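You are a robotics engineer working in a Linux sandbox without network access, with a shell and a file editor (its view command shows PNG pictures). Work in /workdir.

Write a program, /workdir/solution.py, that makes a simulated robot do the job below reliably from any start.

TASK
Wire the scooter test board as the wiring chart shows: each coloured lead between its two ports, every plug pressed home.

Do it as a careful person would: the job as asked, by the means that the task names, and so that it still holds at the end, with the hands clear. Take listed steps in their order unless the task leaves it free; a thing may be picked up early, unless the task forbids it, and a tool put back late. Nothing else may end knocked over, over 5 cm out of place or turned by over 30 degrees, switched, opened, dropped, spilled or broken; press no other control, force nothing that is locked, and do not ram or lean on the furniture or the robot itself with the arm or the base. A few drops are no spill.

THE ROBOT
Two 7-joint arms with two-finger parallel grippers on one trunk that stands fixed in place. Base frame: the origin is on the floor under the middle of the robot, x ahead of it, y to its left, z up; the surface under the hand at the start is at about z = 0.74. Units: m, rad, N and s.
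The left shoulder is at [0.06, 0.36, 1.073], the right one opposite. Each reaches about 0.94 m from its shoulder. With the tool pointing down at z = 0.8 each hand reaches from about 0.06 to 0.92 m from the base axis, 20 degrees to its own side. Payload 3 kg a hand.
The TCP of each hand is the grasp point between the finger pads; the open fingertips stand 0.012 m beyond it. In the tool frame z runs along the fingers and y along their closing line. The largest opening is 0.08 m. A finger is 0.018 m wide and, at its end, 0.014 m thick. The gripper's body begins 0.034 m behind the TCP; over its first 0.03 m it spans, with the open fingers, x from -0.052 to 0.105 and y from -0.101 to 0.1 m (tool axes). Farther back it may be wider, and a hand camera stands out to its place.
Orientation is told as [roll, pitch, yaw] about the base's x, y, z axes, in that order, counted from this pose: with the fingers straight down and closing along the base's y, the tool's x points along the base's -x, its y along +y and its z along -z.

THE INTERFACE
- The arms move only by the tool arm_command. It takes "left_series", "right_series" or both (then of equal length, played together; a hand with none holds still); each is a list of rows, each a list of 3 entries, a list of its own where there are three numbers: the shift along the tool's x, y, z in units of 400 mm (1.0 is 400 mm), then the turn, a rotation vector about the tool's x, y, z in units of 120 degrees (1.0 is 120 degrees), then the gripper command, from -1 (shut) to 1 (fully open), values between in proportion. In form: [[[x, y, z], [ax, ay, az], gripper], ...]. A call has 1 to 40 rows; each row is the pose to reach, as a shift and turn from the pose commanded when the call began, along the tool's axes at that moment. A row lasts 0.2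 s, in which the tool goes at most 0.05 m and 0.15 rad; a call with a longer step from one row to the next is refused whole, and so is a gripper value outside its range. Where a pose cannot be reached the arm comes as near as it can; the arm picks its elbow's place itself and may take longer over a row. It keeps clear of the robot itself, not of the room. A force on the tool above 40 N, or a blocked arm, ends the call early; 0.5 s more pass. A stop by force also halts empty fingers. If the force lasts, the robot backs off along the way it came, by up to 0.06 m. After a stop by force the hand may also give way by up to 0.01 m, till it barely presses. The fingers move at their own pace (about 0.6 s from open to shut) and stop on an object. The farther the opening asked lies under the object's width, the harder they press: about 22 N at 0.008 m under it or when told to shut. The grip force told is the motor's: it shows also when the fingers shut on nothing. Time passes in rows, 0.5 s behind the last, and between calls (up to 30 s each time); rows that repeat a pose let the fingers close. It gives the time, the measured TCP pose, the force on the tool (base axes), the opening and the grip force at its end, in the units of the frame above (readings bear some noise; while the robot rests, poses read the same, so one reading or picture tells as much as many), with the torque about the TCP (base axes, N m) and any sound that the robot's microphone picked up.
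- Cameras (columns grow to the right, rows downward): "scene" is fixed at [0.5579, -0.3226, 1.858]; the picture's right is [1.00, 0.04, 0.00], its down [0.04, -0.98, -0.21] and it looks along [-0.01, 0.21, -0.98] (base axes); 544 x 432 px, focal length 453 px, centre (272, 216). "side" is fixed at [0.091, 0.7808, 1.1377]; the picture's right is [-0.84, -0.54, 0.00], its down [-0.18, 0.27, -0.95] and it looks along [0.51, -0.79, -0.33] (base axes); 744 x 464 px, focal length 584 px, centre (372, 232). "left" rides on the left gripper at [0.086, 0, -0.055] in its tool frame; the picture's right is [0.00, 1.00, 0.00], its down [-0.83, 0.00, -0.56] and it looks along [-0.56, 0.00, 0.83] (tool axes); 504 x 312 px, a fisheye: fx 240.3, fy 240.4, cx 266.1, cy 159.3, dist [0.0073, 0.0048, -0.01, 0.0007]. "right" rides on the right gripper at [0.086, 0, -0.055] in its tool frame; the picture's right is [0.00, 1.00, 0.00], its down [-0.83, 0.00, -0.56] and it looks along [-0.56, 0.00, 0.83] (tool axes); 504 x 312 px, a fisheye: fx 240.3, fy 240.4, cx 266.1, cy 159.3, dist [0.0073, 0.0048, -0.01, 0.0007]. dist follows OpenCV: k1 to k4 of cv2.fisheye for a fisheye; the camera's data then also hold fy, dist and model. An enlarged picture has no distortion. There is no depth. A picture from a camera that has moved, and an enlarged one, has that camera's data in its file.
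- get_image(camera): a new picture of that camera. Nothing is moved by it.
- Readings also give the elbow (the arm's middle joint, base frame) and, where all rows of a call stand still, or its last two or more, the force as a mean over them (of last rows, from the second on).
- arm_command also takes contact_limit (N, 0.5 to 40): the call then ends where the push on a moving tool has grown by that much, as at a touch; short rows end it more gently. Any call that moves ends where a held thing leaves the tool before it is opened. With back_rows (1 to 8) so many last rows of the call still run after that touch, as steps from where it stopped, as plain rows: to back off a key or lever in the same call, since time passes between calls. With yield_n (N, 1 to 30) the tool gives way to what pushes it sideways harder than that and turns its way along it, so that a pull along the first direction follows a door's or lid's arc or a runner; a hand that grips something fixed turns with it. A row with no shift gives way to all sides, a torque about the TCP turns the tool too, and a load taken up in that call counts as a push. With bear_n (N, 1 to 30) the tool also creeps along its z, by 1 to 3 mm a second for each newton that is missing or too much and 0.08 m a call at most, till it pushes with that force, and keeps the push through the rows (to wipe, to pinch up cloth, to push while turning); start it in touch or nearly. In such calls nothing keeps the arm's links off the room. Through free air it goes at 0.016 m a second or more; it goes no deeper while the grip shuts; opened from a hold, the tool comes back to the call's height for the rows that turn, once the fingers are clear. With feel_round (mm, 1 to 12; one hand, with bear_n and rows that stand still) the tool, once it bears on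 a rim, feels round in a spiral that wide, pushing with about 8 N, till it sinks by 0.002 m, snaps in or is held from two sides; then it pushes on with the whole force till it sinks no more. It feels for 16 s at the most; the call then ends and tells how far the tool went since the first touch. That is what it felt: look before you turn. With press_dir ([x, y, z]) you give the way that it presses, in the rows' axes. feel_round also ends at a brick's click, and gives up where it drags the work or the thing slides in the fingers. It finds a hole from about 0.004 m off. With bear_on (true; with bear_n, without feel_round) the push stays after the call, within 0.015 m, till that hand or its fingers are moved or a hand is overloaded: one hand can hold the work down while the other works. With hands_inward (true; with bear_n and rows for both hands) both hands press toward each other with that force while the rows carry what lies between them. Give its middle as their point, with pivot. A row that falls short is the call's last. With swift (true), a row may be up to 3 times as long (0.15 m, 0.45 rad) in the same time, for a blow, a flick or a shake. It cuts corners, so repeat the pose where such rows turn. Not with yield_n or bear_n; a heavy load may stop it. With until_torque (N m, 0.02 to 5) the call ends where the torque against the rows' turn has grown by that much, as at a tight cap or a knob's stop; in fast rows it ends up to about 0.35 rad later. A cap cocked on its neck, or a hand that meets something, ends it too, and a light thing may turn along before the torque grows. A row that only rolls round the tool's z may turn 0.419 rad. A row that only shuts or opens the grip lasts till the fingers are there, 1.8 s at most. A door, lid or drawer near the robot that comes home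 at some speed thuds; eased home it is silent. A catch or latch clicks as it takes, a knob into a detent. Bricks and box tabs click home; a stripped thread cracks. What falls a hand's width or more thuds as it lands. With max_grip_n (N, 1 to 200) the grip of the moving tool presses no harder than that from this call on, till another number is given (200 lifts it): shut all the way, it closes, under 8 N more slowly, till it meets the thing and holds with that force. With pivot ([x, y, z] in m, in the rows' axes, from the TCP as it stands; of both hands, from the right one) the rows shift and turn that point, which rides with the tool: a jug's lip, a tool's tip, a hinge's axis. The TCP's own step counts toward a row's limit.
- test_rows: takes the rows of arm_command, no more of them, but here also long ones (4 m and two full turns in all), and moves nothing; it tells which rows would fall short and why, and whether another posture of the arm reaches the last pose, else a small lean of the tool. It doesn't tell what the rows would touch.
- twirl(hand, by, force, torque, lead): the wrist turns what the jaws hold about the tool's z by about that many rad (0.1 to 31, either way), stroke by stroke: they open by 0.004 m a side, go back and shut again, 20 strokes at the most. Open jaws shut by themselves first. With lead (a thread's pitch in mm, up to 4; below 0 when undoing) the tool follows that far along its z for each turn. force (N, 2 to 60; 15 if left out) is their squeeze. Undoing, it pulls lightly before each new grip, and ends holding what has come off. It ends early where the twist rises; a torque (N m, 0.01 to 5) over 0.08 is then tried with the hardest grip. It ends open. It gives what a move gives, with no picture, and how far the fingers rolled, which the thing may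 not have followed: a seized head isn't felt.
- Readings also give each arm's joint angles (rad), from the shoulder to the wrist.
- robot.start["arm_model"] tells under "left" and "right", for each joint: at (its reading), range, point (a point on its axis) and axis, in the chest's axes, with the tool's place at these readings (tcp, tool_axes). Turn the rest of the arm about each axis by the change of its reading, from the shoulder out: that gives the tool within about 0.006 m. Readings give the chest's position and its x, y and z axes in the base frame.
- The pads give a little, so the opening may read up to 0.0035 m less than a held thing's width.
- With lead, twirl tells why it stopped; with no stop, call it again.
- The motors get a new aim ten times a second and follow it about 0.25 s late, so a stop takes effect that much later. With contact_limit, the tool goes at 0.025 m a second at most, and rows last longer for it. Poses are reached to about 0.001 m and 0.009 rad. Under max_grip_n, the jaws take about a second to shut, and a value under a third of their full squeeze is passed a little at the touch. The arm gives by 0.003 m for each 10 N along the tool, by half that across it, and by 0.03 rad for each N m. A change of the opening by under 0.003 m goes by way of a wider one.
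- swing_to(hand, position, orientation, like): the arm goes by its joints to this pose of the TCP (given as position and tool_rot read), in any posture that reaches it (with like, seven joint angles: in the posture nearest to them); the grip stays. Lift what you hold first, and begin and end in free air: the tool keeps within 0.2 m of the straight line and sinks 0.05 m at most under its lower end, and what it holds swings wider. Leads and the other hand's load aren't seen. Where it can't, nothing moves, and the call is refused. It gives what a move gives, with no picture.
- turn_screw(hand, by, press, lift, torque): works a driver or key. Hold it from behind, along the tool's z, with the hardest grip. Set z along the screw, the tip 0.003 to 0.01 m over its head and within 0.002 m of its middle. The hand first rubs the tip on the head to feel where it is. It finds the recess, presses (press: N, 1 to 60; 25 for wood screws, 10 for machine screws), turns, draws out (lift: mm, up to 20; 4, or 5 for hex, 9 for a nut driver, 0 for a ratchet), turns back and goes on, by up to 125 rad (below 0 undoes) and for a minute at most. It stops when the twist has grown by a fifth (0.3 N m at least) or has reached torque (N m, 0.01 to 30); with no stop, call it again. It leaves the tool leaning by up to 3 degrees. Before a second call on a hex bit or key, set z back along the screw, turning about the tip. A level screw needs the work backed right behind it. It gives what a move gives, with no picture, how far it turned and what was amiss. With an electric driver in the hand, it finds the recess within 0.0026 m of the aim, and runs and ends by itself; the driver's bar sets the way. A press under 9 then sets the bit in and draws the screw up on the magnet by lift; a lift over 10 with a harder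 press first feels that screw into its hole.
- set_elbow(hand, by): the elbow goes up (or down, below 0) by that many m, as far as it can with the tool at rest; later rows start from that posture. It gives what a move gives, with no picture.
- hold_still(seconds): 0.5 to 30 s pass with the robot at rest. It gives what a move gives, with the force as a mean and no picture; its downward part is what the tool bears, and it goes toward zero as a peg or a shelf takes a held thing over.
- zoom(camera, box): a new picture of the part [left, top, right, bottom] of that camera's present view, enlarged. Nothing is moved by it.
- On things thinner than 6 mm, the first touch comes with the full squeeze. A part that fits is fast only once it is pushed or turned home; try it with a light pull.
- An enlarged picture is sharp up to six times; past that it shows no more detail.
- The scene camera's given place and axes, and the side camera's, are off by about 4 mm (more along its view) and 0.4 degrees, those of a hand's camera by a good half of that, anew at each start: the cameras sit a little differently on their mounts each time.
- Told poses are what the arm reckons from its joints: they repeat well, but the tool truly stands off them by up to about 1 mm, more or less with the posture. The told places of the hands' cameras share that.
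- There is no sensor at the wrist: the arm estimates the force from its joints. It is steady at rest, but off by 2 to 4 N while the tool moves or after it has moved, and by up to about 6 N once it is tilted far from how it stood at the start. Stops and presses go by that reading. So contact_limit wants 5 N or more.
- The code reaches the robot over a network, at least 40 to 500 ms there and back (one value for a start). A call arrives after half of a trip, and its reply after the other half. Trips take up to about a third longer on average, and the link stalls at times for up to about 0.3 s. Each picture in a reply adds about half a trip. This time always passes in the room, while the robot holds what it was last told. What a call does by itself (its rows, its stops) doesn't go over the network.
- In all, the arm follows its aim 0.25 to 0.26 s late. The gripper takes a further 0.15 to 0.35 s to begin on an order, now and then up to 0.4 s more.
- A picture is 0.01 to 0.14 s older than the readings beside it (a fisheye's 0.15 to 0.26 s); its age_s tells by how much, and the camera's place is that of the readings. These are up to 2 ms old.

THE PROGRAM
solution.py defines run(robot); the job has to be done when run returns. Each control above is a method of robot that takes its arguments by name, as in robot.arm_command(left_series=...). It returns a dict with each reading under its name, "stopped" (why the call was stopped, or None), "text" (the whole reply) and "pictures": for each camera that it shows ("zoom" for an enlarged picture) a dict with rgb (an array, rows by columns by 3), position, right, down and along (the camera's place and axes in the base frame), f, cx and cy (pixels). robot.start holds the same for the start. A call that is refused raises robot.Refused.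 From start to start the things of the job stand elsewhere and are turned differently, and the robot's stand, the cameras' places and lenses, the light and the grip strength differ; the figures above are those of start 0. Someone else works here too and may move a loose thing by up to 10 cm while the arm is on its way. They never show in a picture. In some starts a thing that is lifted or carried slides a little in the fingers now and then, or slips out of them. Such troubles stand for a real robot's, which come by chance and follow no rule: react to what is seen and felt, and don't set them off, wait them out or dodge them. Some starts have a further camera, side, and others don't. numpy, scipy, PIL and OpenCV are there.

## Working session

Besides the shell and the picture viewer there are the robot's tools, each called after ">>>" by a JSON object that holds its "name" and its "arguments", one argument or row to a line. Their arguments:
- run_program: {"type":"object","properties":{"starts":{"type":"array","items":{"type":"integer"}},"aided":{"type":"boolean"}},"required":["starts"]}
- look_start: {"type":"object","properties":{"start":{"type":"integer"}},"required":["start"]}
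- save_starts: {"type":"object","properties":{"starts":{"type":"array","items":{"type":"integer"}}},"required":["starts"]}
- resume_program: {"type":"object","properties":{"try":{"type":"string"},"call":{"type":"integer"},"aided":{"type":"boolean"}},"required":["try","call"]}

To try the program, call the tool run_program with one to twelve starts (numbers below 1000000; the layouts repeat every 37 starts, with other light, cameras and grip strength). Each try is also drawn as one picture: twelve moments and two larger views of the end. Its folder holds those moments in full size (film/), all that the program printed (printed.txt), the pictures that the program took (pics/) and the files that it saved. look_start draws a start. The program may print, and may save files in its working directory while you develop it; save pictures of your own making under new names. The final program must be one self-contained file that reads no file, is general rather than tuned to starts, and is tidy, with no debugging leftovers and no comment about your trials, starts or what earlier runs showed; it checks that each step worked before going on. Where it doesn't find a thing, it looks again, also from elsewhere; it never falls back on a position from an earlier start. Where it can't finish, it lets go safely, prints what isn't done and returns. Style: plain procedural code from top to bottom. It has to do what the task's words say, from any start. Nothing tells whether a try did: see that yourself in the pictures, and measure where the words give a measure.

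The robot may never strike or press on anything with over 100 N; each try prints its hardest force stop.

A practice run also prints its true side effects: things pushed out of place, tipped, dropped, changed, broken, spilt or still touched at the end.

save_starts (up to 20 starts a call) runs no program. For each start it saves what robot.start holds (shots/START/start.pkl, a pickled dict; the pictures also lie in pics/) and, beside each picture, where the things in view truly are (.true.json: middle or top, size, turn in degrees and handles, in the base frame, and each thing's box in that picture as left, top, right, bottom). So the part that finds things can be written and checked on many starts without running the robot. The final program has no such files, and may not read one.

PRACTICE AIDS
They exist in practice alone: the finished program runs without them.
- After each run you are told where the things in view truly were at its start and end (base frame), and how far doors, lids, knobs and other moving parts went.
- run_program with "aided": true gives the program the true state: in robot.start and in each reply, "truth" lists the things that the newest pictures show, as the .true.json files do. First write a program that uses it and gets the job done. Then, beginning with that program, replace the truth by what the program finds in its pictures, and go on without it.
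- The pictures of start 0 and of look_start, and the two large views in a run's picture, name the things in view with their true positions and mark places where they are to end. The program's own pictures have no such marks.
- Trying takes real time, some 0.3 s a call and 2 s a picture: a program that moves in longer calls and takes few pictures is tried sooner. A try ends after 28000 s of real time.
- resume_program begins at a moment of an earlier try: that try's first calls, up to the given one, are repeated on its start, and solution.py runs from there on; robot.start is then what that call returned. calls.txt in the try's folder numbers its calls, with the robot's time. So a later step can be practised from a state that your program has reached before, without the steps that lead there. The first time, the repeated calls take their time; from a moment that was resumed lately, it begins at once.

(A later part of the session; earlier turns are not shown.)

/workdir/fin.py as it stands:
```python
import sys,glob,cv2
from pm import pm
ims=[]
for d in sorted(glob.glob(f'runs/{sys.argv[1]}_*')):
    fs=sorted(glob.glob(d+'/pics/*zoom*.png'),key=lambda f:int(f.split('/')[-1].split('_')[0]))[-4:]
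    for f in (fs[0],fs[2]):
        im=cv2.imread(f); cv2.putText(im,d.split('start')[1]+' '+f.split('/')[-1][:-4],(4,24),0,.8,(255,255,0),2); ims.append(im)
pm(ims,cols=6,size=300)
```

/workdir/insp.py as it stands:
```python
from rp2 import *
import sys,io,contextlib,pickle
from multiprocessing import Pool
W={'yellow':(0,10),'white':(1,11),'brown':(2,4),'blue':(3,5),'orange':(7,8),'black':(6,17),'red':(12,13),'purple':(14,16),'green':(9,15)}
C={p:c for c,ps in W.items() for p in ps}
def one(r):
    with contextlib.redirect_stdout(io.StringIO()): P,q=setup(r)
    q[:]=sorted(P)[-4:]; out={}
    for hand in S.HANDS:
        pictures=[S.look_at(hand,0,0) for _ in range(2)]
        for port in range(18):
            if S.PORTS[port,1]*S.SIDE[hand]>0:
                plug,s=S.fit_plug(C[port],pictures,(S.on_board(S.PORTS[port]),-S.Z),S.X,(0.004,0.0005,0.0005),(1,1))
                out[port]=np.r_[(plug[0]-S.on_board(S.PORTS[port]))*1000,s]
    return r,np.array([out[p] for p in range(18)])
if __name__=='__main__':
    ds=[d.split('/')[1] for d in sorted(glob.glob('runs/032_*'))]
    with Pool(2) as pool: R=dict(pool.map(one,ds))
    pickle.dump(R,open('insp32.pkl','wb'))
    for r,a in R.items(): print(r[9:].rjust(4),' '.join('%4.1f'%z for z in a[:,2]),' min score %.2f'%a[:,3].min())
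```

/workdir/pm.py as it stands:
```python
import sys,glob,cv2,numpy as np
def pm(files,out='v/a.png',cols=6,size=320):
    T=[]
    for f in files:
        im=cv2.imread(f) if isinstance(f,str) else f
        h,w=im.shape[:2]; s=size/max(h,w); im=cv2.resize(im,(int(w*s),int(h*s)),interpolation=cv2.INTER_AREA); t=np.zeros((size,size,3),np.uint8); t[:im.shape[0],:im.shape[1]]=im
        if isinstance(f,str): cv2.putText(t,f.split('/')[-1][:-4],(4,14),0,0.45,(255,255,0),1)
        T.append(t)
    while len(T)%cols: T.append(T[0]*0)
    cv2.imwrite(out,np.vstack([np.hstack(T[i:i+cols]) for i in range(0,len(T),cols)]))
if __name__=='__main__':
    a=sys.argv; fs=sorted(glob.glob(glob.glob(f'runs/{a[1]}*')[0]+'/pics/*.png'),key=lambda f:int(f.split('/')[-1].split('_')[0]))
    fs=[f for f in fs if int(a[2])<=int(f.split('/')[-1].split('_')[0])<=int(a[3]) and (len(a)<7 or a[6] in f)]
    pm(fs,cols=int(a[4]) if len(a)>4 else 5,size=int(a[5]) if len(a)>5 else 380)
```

>>> {"name": "run_program", "arguments": {
  "starts": [7412,7423,11100,11101,11103,11107,11119,11122,11126,11128,11130,11131]
}}

```text
start 7412: the program ran to its end; ended at 1224 s after 696 calls; force stops 0; side effects: none; picture: runs/036_start7412/film.png
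truly, at the start (base frame, m): orange patch lead middle [0.612, 0.189, 0.743]; orange plug middle [0.464, 0.191, 0.746], turned -91.0 degrees; orange plug middle [0.759, 0.187, 0.746], turned -91.0 degrees; yellow patch lead middle [0.606, 0.234, 0.743]; yellow plug middle [0.458, 0.239, 0.746], turned -92.0 degrees; yellow plug middle [0.753, 0.23, 0.746], turned -92.0 degrees; purple patch lead middle [0.608, 0.282, 0.743]; purple plug middle [0.46, 0.283, 0.746], turned -90.0 degrees; purple plug middle [0.755, 0.281, 0.746], turned -90.0 degrees; brown patch lead middle [0.614, 0.315, 0.743]; brown plug middle [0.467, 0.315, 0.746], turned -90.0 degrees; brown plug middle [0.761, 0.315, 0.746], turned -90.0 degrees; black patch lead middle [0.626, 0.373, 0.743]; black plug middle [0.479, 0.377, 0.746], turned -91.0 degrees; black plug middle [0.773, 0.37, 0.746], turned -91.0 degrees; green patch lead middle [0.606, -0.326, 0.743]
truly, at the end (base frame, m): orange patch lead middle [0.643, -0.195, 0.815]; orange plug middle [0.602, -0.214, 0.777], turned -86.0 degrees; orange plug middle [0.602, -0.163, 0.777], turned -102.0 degrees; yellow patch lead middle [0.613, 0.101, 0.818]; yellow plug middle [0.548, 0.102, 0.777], turned -87.0 degrees; yellow plug middle [0.602, 0.111, 0.777], turned -99.0 degrees; purple patch lead middle [0.587, -0.131, 0.823]; purple plug middle [0.548, -0.171, 0.777], turned -89.0 degrees; purple plug middle [0.548, -0.082, 0.777], turned -99.0 degrees; brown patch lead middle [0.642, -0.014, 0.81]; brown plug middle [0.602, -0.052, 0.777], turned -85.0 degrees; brown plug middle [0.602, 0.037, 0.777], turned -102.0 degrees; black patch lead middle [0.612, -0.179, 0.826]; black plug middle [0.548, -0.208, 0.777], turned -87.0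 degrees; black plug middle [0.602, -0.126, 0.777], turned -103.0 degrees; green patch lead middle [0.609, -0.181, 0.822]
next_step: the left hand does not reach its aim
All leads are wired.

start 7423: the program ran to its end; ended at 1294 s after 759 calls; force stops 0; side effects: none; picture: runs/036_start7423/film.png
truly, at the start (base frame, m): orange patch lead middle [0.573, 0.332, 0.743]; orange plug middle [0.426, 0.322, 0.746], turned -86.0 degrees; orange plug middle [0.72, 0.343, 0.746], turned -86.0 degrees; yellow patch lead middle [0.558, 0.39, 0.743]; yellow plug middle [0.41, 0.394, 0.746], turned -92.0 degrees; yellow plug middle [0.705, 0.386, 0.746], turned -92.0 degrees; purple patch lead middle [0.608, 0.437, 0.743]; purple plug middle [0.461, 0.439, 0.746], turned -91.0 degrees; purple plug middle [0.755, 0.434, 0.746], turned -91.0 degrees; brown patch lead middle [0.564, 0.478, 0.743]; brown plug middle [0.417, 0.479, 0.746], turned -90.0 degrees; brown plug middle [0.712, 0.478, 0.746], turned -90.0 degrees; black patch lead middle [0.548, 0.517, 0.743]; black plug middle [0.401, 0.51, 0.746], turned -87.0 degrees; black plug middle [0.695, 0.524, 0.746], turned -87.0 degrees; green patch lead middle [0.584, -0.17, 0.743]
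truly, at the end (base frame, m): orange patch lead middle [0.592, -0.045, 0.805]; orange plug middle [0.552, -0.063, 0.777], turned -91.0 degrees; orange plug middle [0.551, -0.013, 0.777], turned -96.0 degrees; yellow patch lead middle [0.564, 0.25, 0.802]; yellow plug middle [0.498, 0.252, 0.777], turned -73.0 degrees; yellow plug middle [0.551, 0.26, 0.777], turned -94.0 degrees; purple patch lead middle [0.536, 0.018, 0.822]; purple plug middle [0.498, -0.021, 0.777], turned -86.0 degrees; purple plug middle [0.497, 0.068, 0.777], turned -101.0 degrees; brown patch lead middle [0.591, 0.139, 0.805]; brown plug middle [0.551, 0.099, 0.777], turned -86.0 degrees; brown plug middle [0.552, 0.186, 0.777], turned -109.0 degrees; black patch lead middle [0.561, -0.033, 0.823]; black plug middle [0.498, -0.059, 0.777], turned -92.0 degrees; black plug middle [0.551, 0.024, 0.777], turned -99.0 degrees; green patch lead middle [0.558, -0.032, 0.819]
next_step: the lead is not to be seen where it can be taken
next_step: the left hand has lost its hold
All leads are wired.

start 11100: the program ran to its end; ended at 1266 s after 668 calls; force stops 0; side effects: none; picture: runs/036_start11100/film.png
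truly, at the start (base frame, m): orange patch lead middle [0.646, 0.169, 0.743]; orange plug middle [0.499, 0.165, 0.746], turned -88.0 degrees; orange plug middle [0.793, 0.173, 0.746], turned -88.0 degrees; yellow patch lead middle [0.618, 0.204, 0.743]; yellow plug middle [0.471, 0.198, 0.746], turned -88.0 degrees; yellow plug middle [0.765, 0.21, 0.746], turned -88.0 degrees; purple patch lead middle [0.637, 0.26, 0.743]; purple plug middle [0.49, 0.262, 0.746], turned -91.0 degrees; purple plug middle [0.784, 0.257, 0.746], turned -91.0 degrees; brown patch lead middle [0.628, 0.314, 0.743]; brown plug middle [0.481, 0.32, 0.746], turned -92.0 degrees; brown plug middle [0.776, 0.309, 0.746], turned -92.0 degrees; black patch lead middle [0.625, 0.378, 0.743]; black plug middle [0.479, 0.389, 0.746], turned -94.0 degrees; black plug middle [0.772, 0.368, 0.746], turned -94.0 degrees; green patch lead middle [0.638, -0.321, 0.743]
truly, at the end (base frame, m): orange patch lead middle [0.644, -0.196, 0.814]; orange plug middle [0.602, -0.214, 0.777], turned -93.0 degrees; orange plug middle [0.602, -0.163, 0.777], turned -93.0 degrees; yellow patch lead middle [0.613, 0.1, 0.815]; yellow plug middle [0.548, 0.102, 0.777], turned -87.0 degrees; yellow plug middle [0.602, 0.11, 0.777], turned -96.0 degrees; purple patch lead middle [0.588, -0.131, 0.822]; purple plug middle [0.548, -0.171, 0.777], turned -86.0 degrees; purple plug middle [0.548, -0.082, 0.777], turned -103.0 degrees; brown patch lead middle [0.642, -0.012, 0.812]; brown plug middle [0.602, -0.052, 0.777], turned -93.0 degrees; brown plug middle [0.602, 0.037, 0.777], turned -97.0 degrees; black patch lead middle [0.613, -0.178, 0.825]; black plug middle [0.548, -0.208, 0.777], turned -86.0 degrees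; black plug middle [0.603, -0.126, 0.777], turned -102.0 degrees; green patch lead middle [0.609, -0.182, 0.822]
All leads are wired.

start 11101: the program ran to its end; ended at 1296 s after 647 calls; force stops 0; side effects: none; picture: runs/036_start11101/film.png
truly, at the start (base frame, m): orange patch lead middle [0.601, 0.162, 0.743]; orange plug middle [0.454, 0.157, 0.746], turned -88.0 degrees; orange plug middle [0.748, 0.167, 0.746], turned -88.0 degrees; yellow patch lead middle [0.629, 0.234, 0.743]; yellow plug middle [0.482, 0.236, 0.746], turned -91.0 degrees; yellow plug middle [0.776, 0.231, 0.746], turned -91.0 degrees; purple patch lead middle [0.635, 0.277, 0.743]; purple plug middle [0.487, 0.275, 0.746], turned -89.0 degrees; purple plug middle [0.782, 0.279, 0.746], turned -89.0 degrees; brown patch lead middle [0.632, 0.329, 0.743]; brown plug middle [0.485, 0.325, 0.746], turned -88.0 degrees; brown plug middle [0.779, 0.333, 0.746], turned -88.0 degrees; black patch lead middle [0.619, 0.379, 0.743]; black plug middle [0.472, 0.392, 0.746], turned -95.0 degrees; black plug middle [0.765, 0.365, 0.746], turned -95.0 degrees; green patch lead middle [0.65, -0.316, 0.743]
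truly, at the end (base frame, m): orange patch lead middle [0.643, -0.194, 0.814]; orange plug middle [0.602, -0.213, 0.777], turned -93.0 degrees; orange plug middle [0.601, -0.163, 0.777], turned -97.0 degrees; yellow patch lead middle [0.611, 0.097, 0.811]; yellow plug middle [0.547, 0.103, 0.777], turned -94.0 degrees; yellow plug middle [0.603, 0.111, 0.777], turned -96.0 degrees; purple patch lead middle [0.588, -0.13, 0.823]; purple plug middle [0.548, -0.171, 0.777], turned -93.0 degrees; purple plug middle [0.549, -0.081, 0.777], turned -97.0 degrees; brown patch lead middle [0.641, -0.014, 0.81]; brown plug middle [0.601, -0.051, 0.777], turned -96.0 degrees; brown plug middle [0.602, 0.036, 0.777], turned -98.0 degrees; black patch lead middle [0.613, -0.182, 0.824]; black plug middle [0.547, -0.209, 0.777], turned -95.0 degrees; black plug middle [0.603, -0.126, 0.777], turned -96.0 degrees; green patch lead middle [0.603, -0.188, 0.814]
All leads are wired.

start 11103: the program ran to its end; ended at 1190 s after 642 calls; force stops 0; side effects: none; picture: runs/036_start11103/film.png
truly, at the start (base frame, m): orange patch lead middle [0.651, 0.108, 0.743]; orange plug middle [0.503, 0.11, 0.746], turned -91.0 degrees; orange plug middle [0.798, 0.106, 0.746], turned -91.0 degrees; yellow patch lead middle [0.698, 0.168, 0.743]; yellow plug middle [0.552, 0.185, 0.746], turned -97.0 degrees; yellow plug middle [0.844, 0.151, 0.746], turned -97.0 degrees; purple patch lead middle [0.645, 0.229, 0.743]; purple plug middle [0.497, 0.237, 0.746], turned -93.0 degrees; purple plug middle [0.791, 0.22, 0.746], turned -93.0 degrees; brown patch lead middle [0.71, 0.277, 0.743]; brown plug middle [0.563, 0.281, 0.746], turned -92.0 degrees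; brown plug middle [0.857, 0.272, 0.746], turned -92.0 degrees; black patch lead middle [0.642, 0.332, 0.743]; black plug middle [0.495, 0.324, 0.746], turned -87.0 degrees; black plug middle [0.789, 0.34, 0.746], turned -87.0 degrees; green patch lead middle [0.686, -0.378, 0.743]
truly, at the end (base frame, m): orange patch lead middle [0.694, -0.244, 0.816]; orange plug middle [0.652, -0.263, 0.777], turned -84.0 degrees; orange plug middle [0.653, -0.213, 0.777], turned -98.0 degrees; yellow patch lead middle [0.659, 0.043, 0.827]; yellow plug middle [0.597, 0.052, 0.777], turned -93.0 degrees; yellow plug middle [0.653, 0.061, 0.777], turned -96.0 degrees; purple patch lead middle [0.638, -0.181, 0.823]; purple plug middle [0.598, -0.221, 0.777], turned -90.0 degrees; purple plug middle [0.598, -0.132, 0.777], turned -99.0 degrees; brown patch lead middle [0.695, -0.065, 0.809]; brown plug middle [0.653, -0.101, 0.777], turned -98.0 degrees; brown plug middle [0.652, -0.013, 0.777], turned -80.0 degrees; black patch lead middle [0.662, -0.23, 0.826]; black plug middle [0.597, -0.259, 0.777], turned -97.0 degrees; black plug middle [0.653, -0.176, 0.777], turned -97.0 degrees; green patch lead middle [0.658, -0.231, 0.823]
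All leads are wired.

start 11107: the program ran to its end; ended at 1484 s after 719 calls; force stops 0; side effects: none; picture: runs/036_start11107/film.png
truly, at the start (base frame, m): orange patch lead middle [0.608, 0.224, 0.743]; orange plug middle [0.46, 0.217, 0.746], turned -87.0 degrees; orange plug middle [0.755, 0.231, 0.746], turned -87.0 degrees; yellow patch lead middle [0.576, 0.266, 0.743]; yellow plug middle [0.429, 0.262, 0.746], turned -88.0 degrees; yellow plug middle [0.723, 0.271, 0.746], turned -88.0 degrees; purple patch lead middle [0.552, 0.319, 0.743]; purple plug middle [0.405, 0.322, 0.746], turned -91.0 degrees; purple plug middle [0.699, 0.315, 0.746], turned -91.0 degrees; brown patch lead middle [0.606, 0.372, 0.743]; brown plug middle [0.458, 0.369, 0.746], turned -89.0 degrees; brown plug middle [0.753, 0.375, 0.746], turned -89.0 degrees; black patch lead middle [0.589, 0.446, 0.743]; black plug middle [0.445, 0.473, 0.746], turned -101.0 degrees; black plug middle [0.734, 0.418, 0.746], turned -101.0 degrees; green patch lead middle [0.602, -0.257, 0.743]
truly, at the end (base frame, m): orange patch lead middle [0.592, -0.14, 0.81]; orange plug middle [0.552, -0.164, 0.777], turned -82.0 degrees; orange plug middle [0.552, -0.113, 0.777], turned -100.0 degrees; yellow patch lead middle [0.558, 0.144, 0.826]; yellow plug middle [0.497, 0.152, 0.777], turned -86.0 degrees; yellow plug middle [0.551, 0.16, 0.777], turned -98.0 degrees; purple patch lead middle [0.539, -0.078, 0.821]; purple plug middle [0.498, -0.121, 0.777], turned -85.0 degrees; purple plug middle [0.498, -0.032, 0.777], turned -102.0 degrees; brown patch lead middle [0.589, 0.034, 0.8]; brown plug middle [0.552, -0.002, 0.777], turned -94.0 degrees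; brown plug middle [0.552, 0.087, 0.777], turned -98.0 degrees; black patch lead middle [0.563, -0.122, 0.819]; black plug middle [0.497, -0.158, 0.777], turned -87.0 degrees; black plug middle [0.551, -0.076, 0.777], turned -102.0 degrees; green patch lead middle [0.559, -0.131, 0.821]
next_step: the fingers met something on the way down
All leads are wired.

start 11119: the program ran to its end; ended at 1581 s after 702 calls; force stops 0; side effects: none; picture: runs/036_start11119/film.png
truly, at the start (base frame, m): orange patch lead middle [0.692, 0.237, 0.743]; orange plug middle [0.545, 0.238, 0.746], turned -90.0 degrees; orange plug middle [0.839, 0.236, 0.746], turned -91.0 degrees; yellow patch lead middle [0.762, 0.259, 0.743]; yellow plug middle [0.615, 0.276, 0.746], turned -98.0 degrees; yellow plug middle [0.908, 0.243, 0.746], turned -97.0 degrees; purple patch lead middle [0.697, 0.306, 0.744]; purple plug middle [0.552, 0.29, 0.746], turned -90.0 degrees; purple plug middle [0.836, 0.352, 0.747], turned -64.0 degrees; brown patch lead middle [0.761, 0.323, 0.744]; brown plug middle [0.617, 0.345, 0.746], turned -101.0 degrees; brown plug middle [0.908, 0.31, 0.746], turned -96.0 degrees; black patch lead middle [0.725, 0.461, 0.743]; black plug middle [0.579, 0.479, 0.746], turned -97.0 degrees; black plug middle [0.871, 0.442, 0.746], turned -97.0 degrees; green patch lead middle [0.707, -0.262, 0.743]
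truly, at the end (base frame, m): orange patch lead middle [0.741, -0.142, 0.802]; orange plug middle [0.701, -0.163, 0.777], turned -88.0 degrees; orange plug middle [0.701, -0.113, 0.777], turned -99.0 degrees; yellow patch lead middle [0.712, 0.145, 0.814]; yellow plug middle [0.648, 0.152, 0.777], turned -73.0 degrees; yellow plug middle [0.702, 0.16, 0.777], turned -103.0 degrees; purple patch lead middle [0.679, -0.065, 0.821]; purple plug middle [0.647, -0.121, 0.777], turned -89.0 degrees; purple plug middle [0.647, -0.032, 0.777], turned -97.0 degrees; brown patch lead middle [0.741, 0.046, 0.803]; brown plug middle [0.702, -0.002, 0.777], turned -91.0 degrees; brown plug middle [0.702, 0.086, 0.777], turned -82.0 degrees; black patch lead middle [0.703, -0.111, 0.805]; black plug middle [0.647, -0.159, 0.777], turned -92.0 degrees; black plug middle [0.702, -0.076, 0.777], turned -101.0 degrees; green patch lead middle [0.708, -0.129, 0.813]
All leads are wired.

start 11122: the program ran to its end; ended at 1377 s after 712 calls; force stops 0; side effects: none; picture: runs/036_start11122/film.png
truly, at the start (base frame, m): orange patch lead middle [0.63, 0.275, 0.743]; orange plug middle [0.482, 0.273, 0.746], turned -89.0 degrees; orange plug middle [0.777, 0.277, 0.746], turned -89.0 degrees; yellow patch lead middle [0.589, 0.314, 0.743]; yellow plug middle [0.442, 0.315, 0.746], turned -91.0 degrees; yellow plug middle [0.736, 0.313, 0.746], turned -91.0 degrees; purple patch lead middle [0.589, 0.367, 0.743]; purple plug middle [0.442, 0.377, 0.746], turned -94.0 degrees; purple plug middle [0.736, 0.357, 0.746], turned -94.0 degrees; brown patch lead middle [0.653, 0.422, 0.743]; brown plug middle [0.507, 0.434, 0.746], turned -94.0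 degrees; brown plug middle [0.8, 0.411, 0.746], turned -94.0 degrees; black patch lead middle [0.644, 0.479, 0.743]; black plug middle [0.497, 0.487, 0.746], turned -93.0 degrees; black plug middle [0.791, 0.472, 0.746], turned -93.0 degrees; green patch lead middle [0.605, -0.221, 0.743]
truly, at the end (base frame, m): orange patch lead middle [0.643, -0.095, 0.814]; orange plug middle [0.602, -0.113, 0.777], turned -95.0 degrees; orange plug middle [0.603, -0.063, 0.777], turned -97.0 degrees; yellow patch lead middle [0.616, 0.202, 0.808]; yellow plug middle [0.549, 0.202, 0.777], turned -81.0 degrees; yellow plug middle [0.602, 0.21, 0.777], turned -90.0 degrees; purple patch lead middle [0.588, -0.031, 0.823]; purple plug middle [0.548, -0.071, 0.777], turned -94.0 degrees; purple plug middle [0.548, 0.018, 0.777], turned -96.0 degrees; brown patch lead middle [0.64, 0.085, 0.807]; brown plug middle [0.602, 0.048, 0.777], turned -93.0 degrees; brown plug middle [0.602, 0.137, 0.777], turned -98.0 degrees; black patch lead middle [0.612, -0.079, 0.826]; black plug middle [0.548, -0.109, 0.777], turned -93.0 degrees; black plug middle [0.603, -0.026, 0.777], turned -99.0 degrees; green patch lead middle [0.608, -0.083, 0.824]
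next_step: the plug did not snap home
All leads are wired.

start 11126: the program ran to its end; ended at 1173 s after 678 calls; force stops 0; side effects: none; picture: runs/036_start11126/film.png
truly, at the start (base frame, m): orange patch lead middle [0.729, 0.293, 0.743]; orange plug middle [0.581, 0.291, 0.746], turned -90.0 degrees; orange plug middle [0.876, 0.294, 0.746], turned -90.0 degrees; yellow patch lead middle [0.714, 0.333, 0.743]; yellow plug middle [0.567, 0.339, 0.746], turned -92.0 degrees; yellow plug middle [0.861, 0.327, 0.746], turned -92.0 degrees; purple patch lead middle [0.725, 0.37, 0.743]; purple plug middle [0.578, 0.381, 0.746], turned -94.0 degrees; purple plug middle [0.872, 0.359, 0.746], turned -94.0 degrees; brown patch lead middle [0.746, 0.405, 0.743]; brown plug middle [0.599, 0.414, 0.746], turned -93.0 degrees; brown plug middle [0.893, 0.397, 0.746], turned -93.0 degrees; black patch lead middle [0.704, 0.467, 0.743]; black plug middle [0.557, 0.466, 0.746], turned -90.0 degrees; black plug middle [0.851, 0.468, 0.746], turned -90.0 degrees; green patch lead middle [0.757, -0.218, 0.743]
truly, at the end (base frame, m): orange patch lead middle [0.743, -0.092, 0.815]; orange plug middle [0.702, -0.114, 0.777], turned -85.0 degrees; orange plug middle [0.703, -0.063, 0.777], turned -100.0 degrees; yellow patch lead middle [0.715, 0.2, 0.811]; yellow plug middle [0.649, 0.202, 0.777], turned -77.0 degrees; yellow plug middle [0.702, 0.21, 0.777], turned -100.0 degrees; purple patch lead middle [0.687, -0.031, 0.824]; purple plug middle [0.647, -0.071, 0.777], turned -93.0 degrees; purple plug middle [0.648, 0.018, 0.777], turned -97.0 degrees; brown patch lead middle [0.74, 0.095, 0.805]; brown plug middle [0.703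, 0.048, 0.777], turned -85.0 degrees; brown plug middle [0.702, 0.135, 0.777], turned -77.0 degrees; black patch lead middle [0.71, -0.08, 0.827]; black plug middle [0.647, -0.108, 0.777], turned -86.0 degrees; black plug middle [0.702, -0.026, 0.777], turned -104.0 degrees; green patch lead middle [0.707, -0.084, 0.826]
All leads are wired.

start 11128: the program ran to its end; ended at 1189 s after 638 calls; force stops 0; side effects: none; picture: runs/036_start11128/film.png
truly, at the start (base frame, m): orange patch lead middle [0.653, 0.18, 0.743]; orange plug middle [0.505, 0.181, 0.746], turned -90.0 degrees; orange plug middle [0.8, 0.18, 0.746], turned -90.0 degrees; yellow patch lead middle [0.623, 0.226, 0.743]; yellow plug middle [0.476, 0.225, 0.746], turned -90.0 degrees; yellow plug middle [0.771, 0.227, 0.746], turned -90.0 degrees; purple patch lead middle [0.643, 0.273, 0.743]; purple plug middle [0.496, 0.281, 0.746], turned -93.0 degrees; purple plug middle [0.79, 0.265, 0.746], turned -93.0 degrees; brown patch lead middle [0.644, 0.327, 0.743]; brown plug middle [0.497, 0.332, 0.746], turned -92.0 degrees; brown plug middle [0.791, 0.322, 0.746], turned -92.0 degrees; black patch lead middle [0.609, 0.384, 0.743]; black plug middle [0.463, 0.365, 0.746], turned -82.0 degrees; black plug middle [0.755, 0.404, 0.746], turned -82.0 degrees; green patch lead middle [0.612, -0.334, 0.743]
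truly, at the end (base frame, m): orange patch lead middle [0.645, -0.196, 0.814]; orange plug middle [0.603, -0.213, 0.777], turned -101.0 degrees; orange plug middle [0.602, -0.163, 0.777], turned -83.0 degrees; yellow patch lead middle [0.608, 0.094, 0.827]; yellow plug middle [0.547, 0.102, 0.777], turned -93.0 degrees; yellow plug middle [0.603, 0.111, 0.777], turned -98.0 degrees; purple patch lead middle [0.588, -0.132, 0.823]; purple plug middle [0.548, -0.171, 0.777], turned -95.0 degrees; purple plug middle [0.548, -0.082, 0.777], turned -96.0 degrees; brown patch lead middle [0.643, -0.013, 0.814]; brown plug middle [0.602, -0.052, 0.777], turned -94.0 degrees; brown plug middle [0.602, 0.036, 0.777], turned -99.0 degrees; black patch lead middle [0.612, -0.179, 0.826]; black plug middle [0.548, -0.208, 0.777], turned -88.0 degrees; black plug middle [0.603, -0.126, 0.777], turned -101.0 degrees; green patch lead middle [0.608, -0.183, 0.824]
All leads are wired.

start 11130: the program ran to its end; ended at 1234 s after 687 calls; force stops 0; side effects: none; picture: runs/036_start11130/film.png
truly, at the start (base frame, m): orange patch lead middle [0.737, 0.113, 0.743]; orange plug middle [0.59, 0.107, 0.746], turned -88.0 degrees; orange plug middle [0.884, 0.119, 0.746], turned -88.0 degrees; yellow patch lead middle [0.743, 0.17, 0.743]; yellow plug middle [0.595, 0.167, 0.746], turned -89.0 degrees; yellow plug middle [0.89, 0.173, 0.746], turned -89.0 degrees; purple patch lead middle [0.758, 0.204, 0.743]; purple plug middle [0.611, 0.198, 0.746], turned -88.0 degrees; purple plug middle [0.905, 0.21, 0.746], turned -88.0 degrees; brown patch lead middle [0.747, 0.271, 0.743]; brown plug middle [0.6, 0.264, 0.746], turned -87.0 degrees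; brown plug middle [0.894, 0.277, 0.746], turned -87.0 degrees; black patch lead middle [0.709, 0.354, 0.743]; black plug middle [0.563, 0.334, 0.746], turned -82.0 degrees; black plug middle [0.855, 0.375, 0.746], turned -82.0 degrees; green patch lead middle [0.716, -0.365, 0.743]
truly, at the end (base frame, m): orange patch lead middle [0.744, -0.246, 0.813]; orange plug middle [0.702, -0.264, 0.777], turned -94.0 degrees; orange plug middle [0.702, -0.213, 0.777], turned -95.0 degrees; yellow patch lead middle [0.714, 0.05, 0.807]; yellow plug middle [0.649, 0.052, 0.777], turned -76.0 degrees; yellow plug middle [0.702, 0.06, 0.777], turned -97.0 degrees; purple patch lead middle [0.688, -0.182, 0.823]; purple plug middle [0.648, -0.221, 0.777], turned -91.0 degrees; purple plug middle [0.648, -0.132, 0.777], turned -99.0 degrees; brown patch lead middle [0.74, -0.064, 0.807]; brown plug middle [0.702, -0.102, 0.777], turned -89.0 degrees; brown plug middle [0.701, -0.014, 0.777], turned -101.0 degrees; black patch lead middle [0.713, -0.23, 0.826]; black plug middle [0.648, -0.259, 0.777], turned -90.0 degrees; black plug middle [0.703, -0.176, 0.777], turned -101.0 degrees; green patch lead middle [0.708, -0.233, 0.823]
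All leads are wired.

start 11131: the program ran to its end; ended at 1458 s after 677 calls; force stops 0; side effects: none; picture: runs/036_start11131/film.png
truly, at the start (base frame, m): orange patch lead middle [0.695, 0.184, 0.743]; orange plug middle [0.548, 0.192, 0.746], turned -93.0 degrees; orange plug middle [0.842, 0.177, 0.746], turned -93.0 degrees; yellow patch lead middle [0.688, 0.231, 0.743]; yellow plug middle [0.541, 0.226, 0.746], turned -88.0 degrees; yellow plug middle [0.835, 0.235, 0.746], turned -88.0 degrees; purple patch lead middle [0.695, 0.264, 0.743]; purple plug middle [0.549, 0.27, 0.746], turned -98.0 degrees; purple plug middle [0.842, 0.278, 0.746], turned -82.0 degrees; brown patch lead middle [0.758, 0.269, 0.744]; brown plug middle [0.619, 0.315, 0.746], turned -113.0 degrees; brown plug middle [0.904, 0.246, 0.746], turned -95.0 degrees; black patch lead middle [0.695, 0.387, 0.743]; black plug middle [0.548, 0.378, 0.746], turned -86.0 degrees; black plug middle [0.841, 0.398, 0.746], turned -86.0 degrees; green patch lead middle [0.685, -0.294, 0.743]
truly, at the end (base frame, m): orange patch lead middle [0.742, -0.194, 0.809]; orange plug middle [0.702, -0.213, 0.777], turned -101.0 degrees; orange plug middle [0.702, -0.163, 0.777], turned -95.0 degrees; yellow patch lead middle [0.714, 0.1, 0.805]; yellow plug middle [0.648, 0.102, 0.777], turned -81.0 degrees; yellow plug middle [0.701, 0.11, 0.777], turned -91.0 degrees; purple patch lead middle [0.688, -0.132, 0.823]; purple plug middle [0.647, -0.171, 0.777], turned -90.0 degrees; purple plug middle [0.649, -0.082, 0.777], turned -98.0 degrees; brown patch lead middle [0.742, -0.015, 0.808]; brown plug middle [0.702, -0.051, 0.777], turned -95.0 degrees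; brown plug middle [0.702, 0.037, 0.777], turned -92.0 degrees; black patch lead middle [0.713, -0.182, 0.824]; black plug middle [0.648, -0.208, 0.777], turned -93.0 degrees; black plug middle [0.703, -0.126, 0.777], turned -98.0 degrees; green patch lead middle [0.708, -0.183, 0.823]
All leads are wired.
```

```bash
cd /workdir; python3 fin.py 036; sed -i "s/runs\/032_\*/runs\/036_*/; s/insp32/insp36/" insp.py; for s in 7412 7423 11107 11122; do echo "== $s"; grep -B7 -A2 -E "MISHAP" runs/036_start$s/log.txt | cut -c1-360; done
```

```text
== 7412
[509 884s 1833r] fit hang blue 1.18 [1.29 1.19] moved [ 11.  -15.2   0.7] 22 deg 
[510 884s 1836r] fit hang2 blue 1.29 [1.27 1.32] moved [ 0.  -0.1 -0.2] 1 deg 
[510 884s 1836r] hanging [ 0.0108 -0.0155  0.0139] [-0.0263 -0.4948 -0.8686]
[511 889s 1841r]     None ['left hand out of reach, approached as far as the arm can: row 10 (row 10: joint 5 at its end (1 is at the shoulder); short by 0.013 m and 0.14 rad)'] ('left', [0.5187, -0.0249, 1.0719], [2.6, 2.0, 0.2], 0.0496, [0.859, -0.03, -0.199, 2.414, 2.857, 0.782, -2.824])
[512 890s 1843r]     None ['left hand out of reach, approached as far as the arm can: row 2 (row 2: joint 5 at its end (1 is at the shoulder); short by 0.011 m and 0.07 rad)'] ('left', [0.5219, -0.0283, 1.0731], [2.4, 0.4, 0.1], 0.0496, [0.859, -0.016, -0.201, 2.412, 2.862, 0.822, -2.813])
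[513 891s 1845r]     None ['left hand out of reach, approached as far as the arm can: row 2 (row 2: joint 5 at its end (1 is at the shoulder); short by 0.012 m and 0.07 rad)'] ('left', [0.5254, -0.0312, 1.0737], [2.3, 1.7, -2.2], 0.0496, [0.855, -0.002, -0.202, 2.403, 2.855, 0.846, -2.793])
[514 892s 1846r]     None ['left hand out of reach, approached as far as the arm can: row 1 (row 1: joint 5 at its end (1 is at the shoulder); short by 0.003 m and 0.017 rad)'] ('left', [0.527, -0.0329, 1.0736], [1.6, 0.7, -1.6], 0.0496, [0.855, 0.007, -0.201, 2.4, 2.861, 0.866, -2.791])
[514 892s 1846r] MISHAP blue the left hand does not reach its aim
[518 900s 1860r] swing [0.047, -0.515, 0.194, 2.541, 0.112, 1.107, 0.168]
[518 900s 1860r] step blue {'left': None, 'right': 'along'} [3, 5]
== 7423
[127 203s 445r] fit spot brown 0.29 [0.37] moved [1.  3.8 0.9] 3 deg 
[127 203s 445r] spot brown 0.29 0.0 1 [ 0.0341 -0.4862 -0.0166]
[128 203s 449r] fit spot brown 0.30 [0.35] moved [ 0.  -2.1  0.4] 3 deg 
[128 203s 449r] fit spot brown 0.31 [0.38] moved [-1.4  2.3 -0.5] 2 deg 
[128 203s 449r] spot brown 0.31 0.0 1 [ 0.0393 -0.2418 -0.018 ]
[139 226s 475r] swing [-0.112, -0.716, -0.037, 2.688, -0.023, 1.168, -0.127]
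[150 243s 498r] swing [0.136, -0.67, 0.169, 2.651, 0.113, 1.155, 0.225]
[150 243s 498r] MISHAP brown the lead is not to be seen where it can be taken
[156 251s 506r] step brown {'left': None, 'right': None} [2, 4]
[159 254s 515r] fit spot brown 0.52 [0.6] moved [-1.6  2.4  0.9] 4 deg 
--
[190 302s 614r] fit hang brown 0.38 [0.65 0.3 ] moved [  9.6 -34.   -8.3] 29 deg 
[190 302s 615r] fit hang brown 0.36 [0.43 0.52] moved [ 22.4 -73.   -7. ] 7 deg 
[190 302s 615r] fit hang brown 0.32 [0.32 0.33] moved [-0.8 -3.3 -1. ] 3 deg 
[191 302s 624r] fit hang2 brown 0.94 [1.19 0.7 ] moved [-0.4  0.5 -0.2] 1 deg 
[191 302s 624r] hanging [-0.0076 -0.0001  0.0007] [ 0.011   0.0536 -0.9985]
[196 317s 633r] in hand left [-0.2513  3.6311] 104.1 deg 0.0116
[196 317s 633r] step brown {'left': 'cross', 'right': 'along'} [2, 4]
[197 321s 643r] MISHAP brown the left hand has lost its hold
[197 321s 643r] step brown {'left': 'cable', 'right': 'along'} [2, 4]
[199 328s 660r]     None ['heard: thud'] ('left', [0.5101, 0.1468, 1.184], [-0.9, 0.6, 0.8], 0.0504, [0.33, -0.314, -0.122, 2.264, 0.874, 1.15, -1.721])
== 11107
[487 1000s 1901r] spot blue 1.05 23.7 43 [ 0.2171 -0.3537 -0.0176]
[487 1000s 1902r] plug cost inf
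[487 1000s 1903r] pinch cost 2.84
[487 1000s 1903r] grasp blue right 2.84 [ 0.0215 -0.3688 -0.0115] None (0.189, np.float64(90.0)) 0.013
[489 1008s 1909r] cable blue 0.90 [-0.0002  0.0005  0.    ]
[492 1014s 1916r]     stopped in row 12 (right hand): the force on the tool changed by as much as was asked; the commanded pose now  [] ('right', [0.545, -0.3894, 0.7563], [-1.3, -1.1, 2.6], 0.013, [0.115, 0.494, -0.136, 2.391, 0.246, 0.271, -0.579])
[492 1014s 1916r] down 0.0033 [-1.3, -1.1, 2.6]
[492 1014s 1916r] MISHAP blue the fingers met something on the way down
[499 1027s 1935r] step blue {'left': None, 'right': None} [3, 5]
[502 1029s 1943r] fit spot blue 1.04 [1.06] moved [ 0.2  0.3 -0.1] 1 deg 
== 11122
[549 1044s 2093r] fit along blue 0.41 [0.53 0.46] moved [1.9 0.4 2.5] 5 deg 
[549 1044s 2094r] fit along blue 0.44 [0.49 0.44] moved [1.9 0.1 2.5] 5 deg 
[549 1044s 2094r] in hand right [-2.6792 22.2558] -4.7 deg 0.0114
[550 1044s 2099r] socket 3 [0.4004 0.0379]
[553 1054s 2118r]     stopped in row 8 (right hand): it sank and bears again, or is held from two sides; the commanded pose is now t ['the right tool went since the first touch: [-0.0003, 0.0001, -0.006]'] ('right', [0.6003, 0.0992, 0.7901], [-0.2, -0.6, 0.3], 0.0114, [1.297, 1.11, -0.813, 1.417, 0.88, 1.033, 0.271])
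[554 1056s 2128r] insert 3 [0.8611 0.5019 3.4722] [-10.1, -7.2, 24.5] snap [True, False]
[555 1058s 2134r]     None ['heard: pop'] ('right', [0.5998, 0.099, 0.8141], [0.2, 0.1, 0.3], 0.012, [1.302, 1.058, -0.819, 1.44, 0.853, 1.049, 0.283])
[555 1058s 2134r] MISHAP blue the plug did not snap home
[559 1070s 2160r] swing [-0.124, -0.555, 0.115, 2.576, 0.066, 1.119, -0.054]
[559 1070s 2160r] step blue {'left': None, 'right': 'along'} [3]
```

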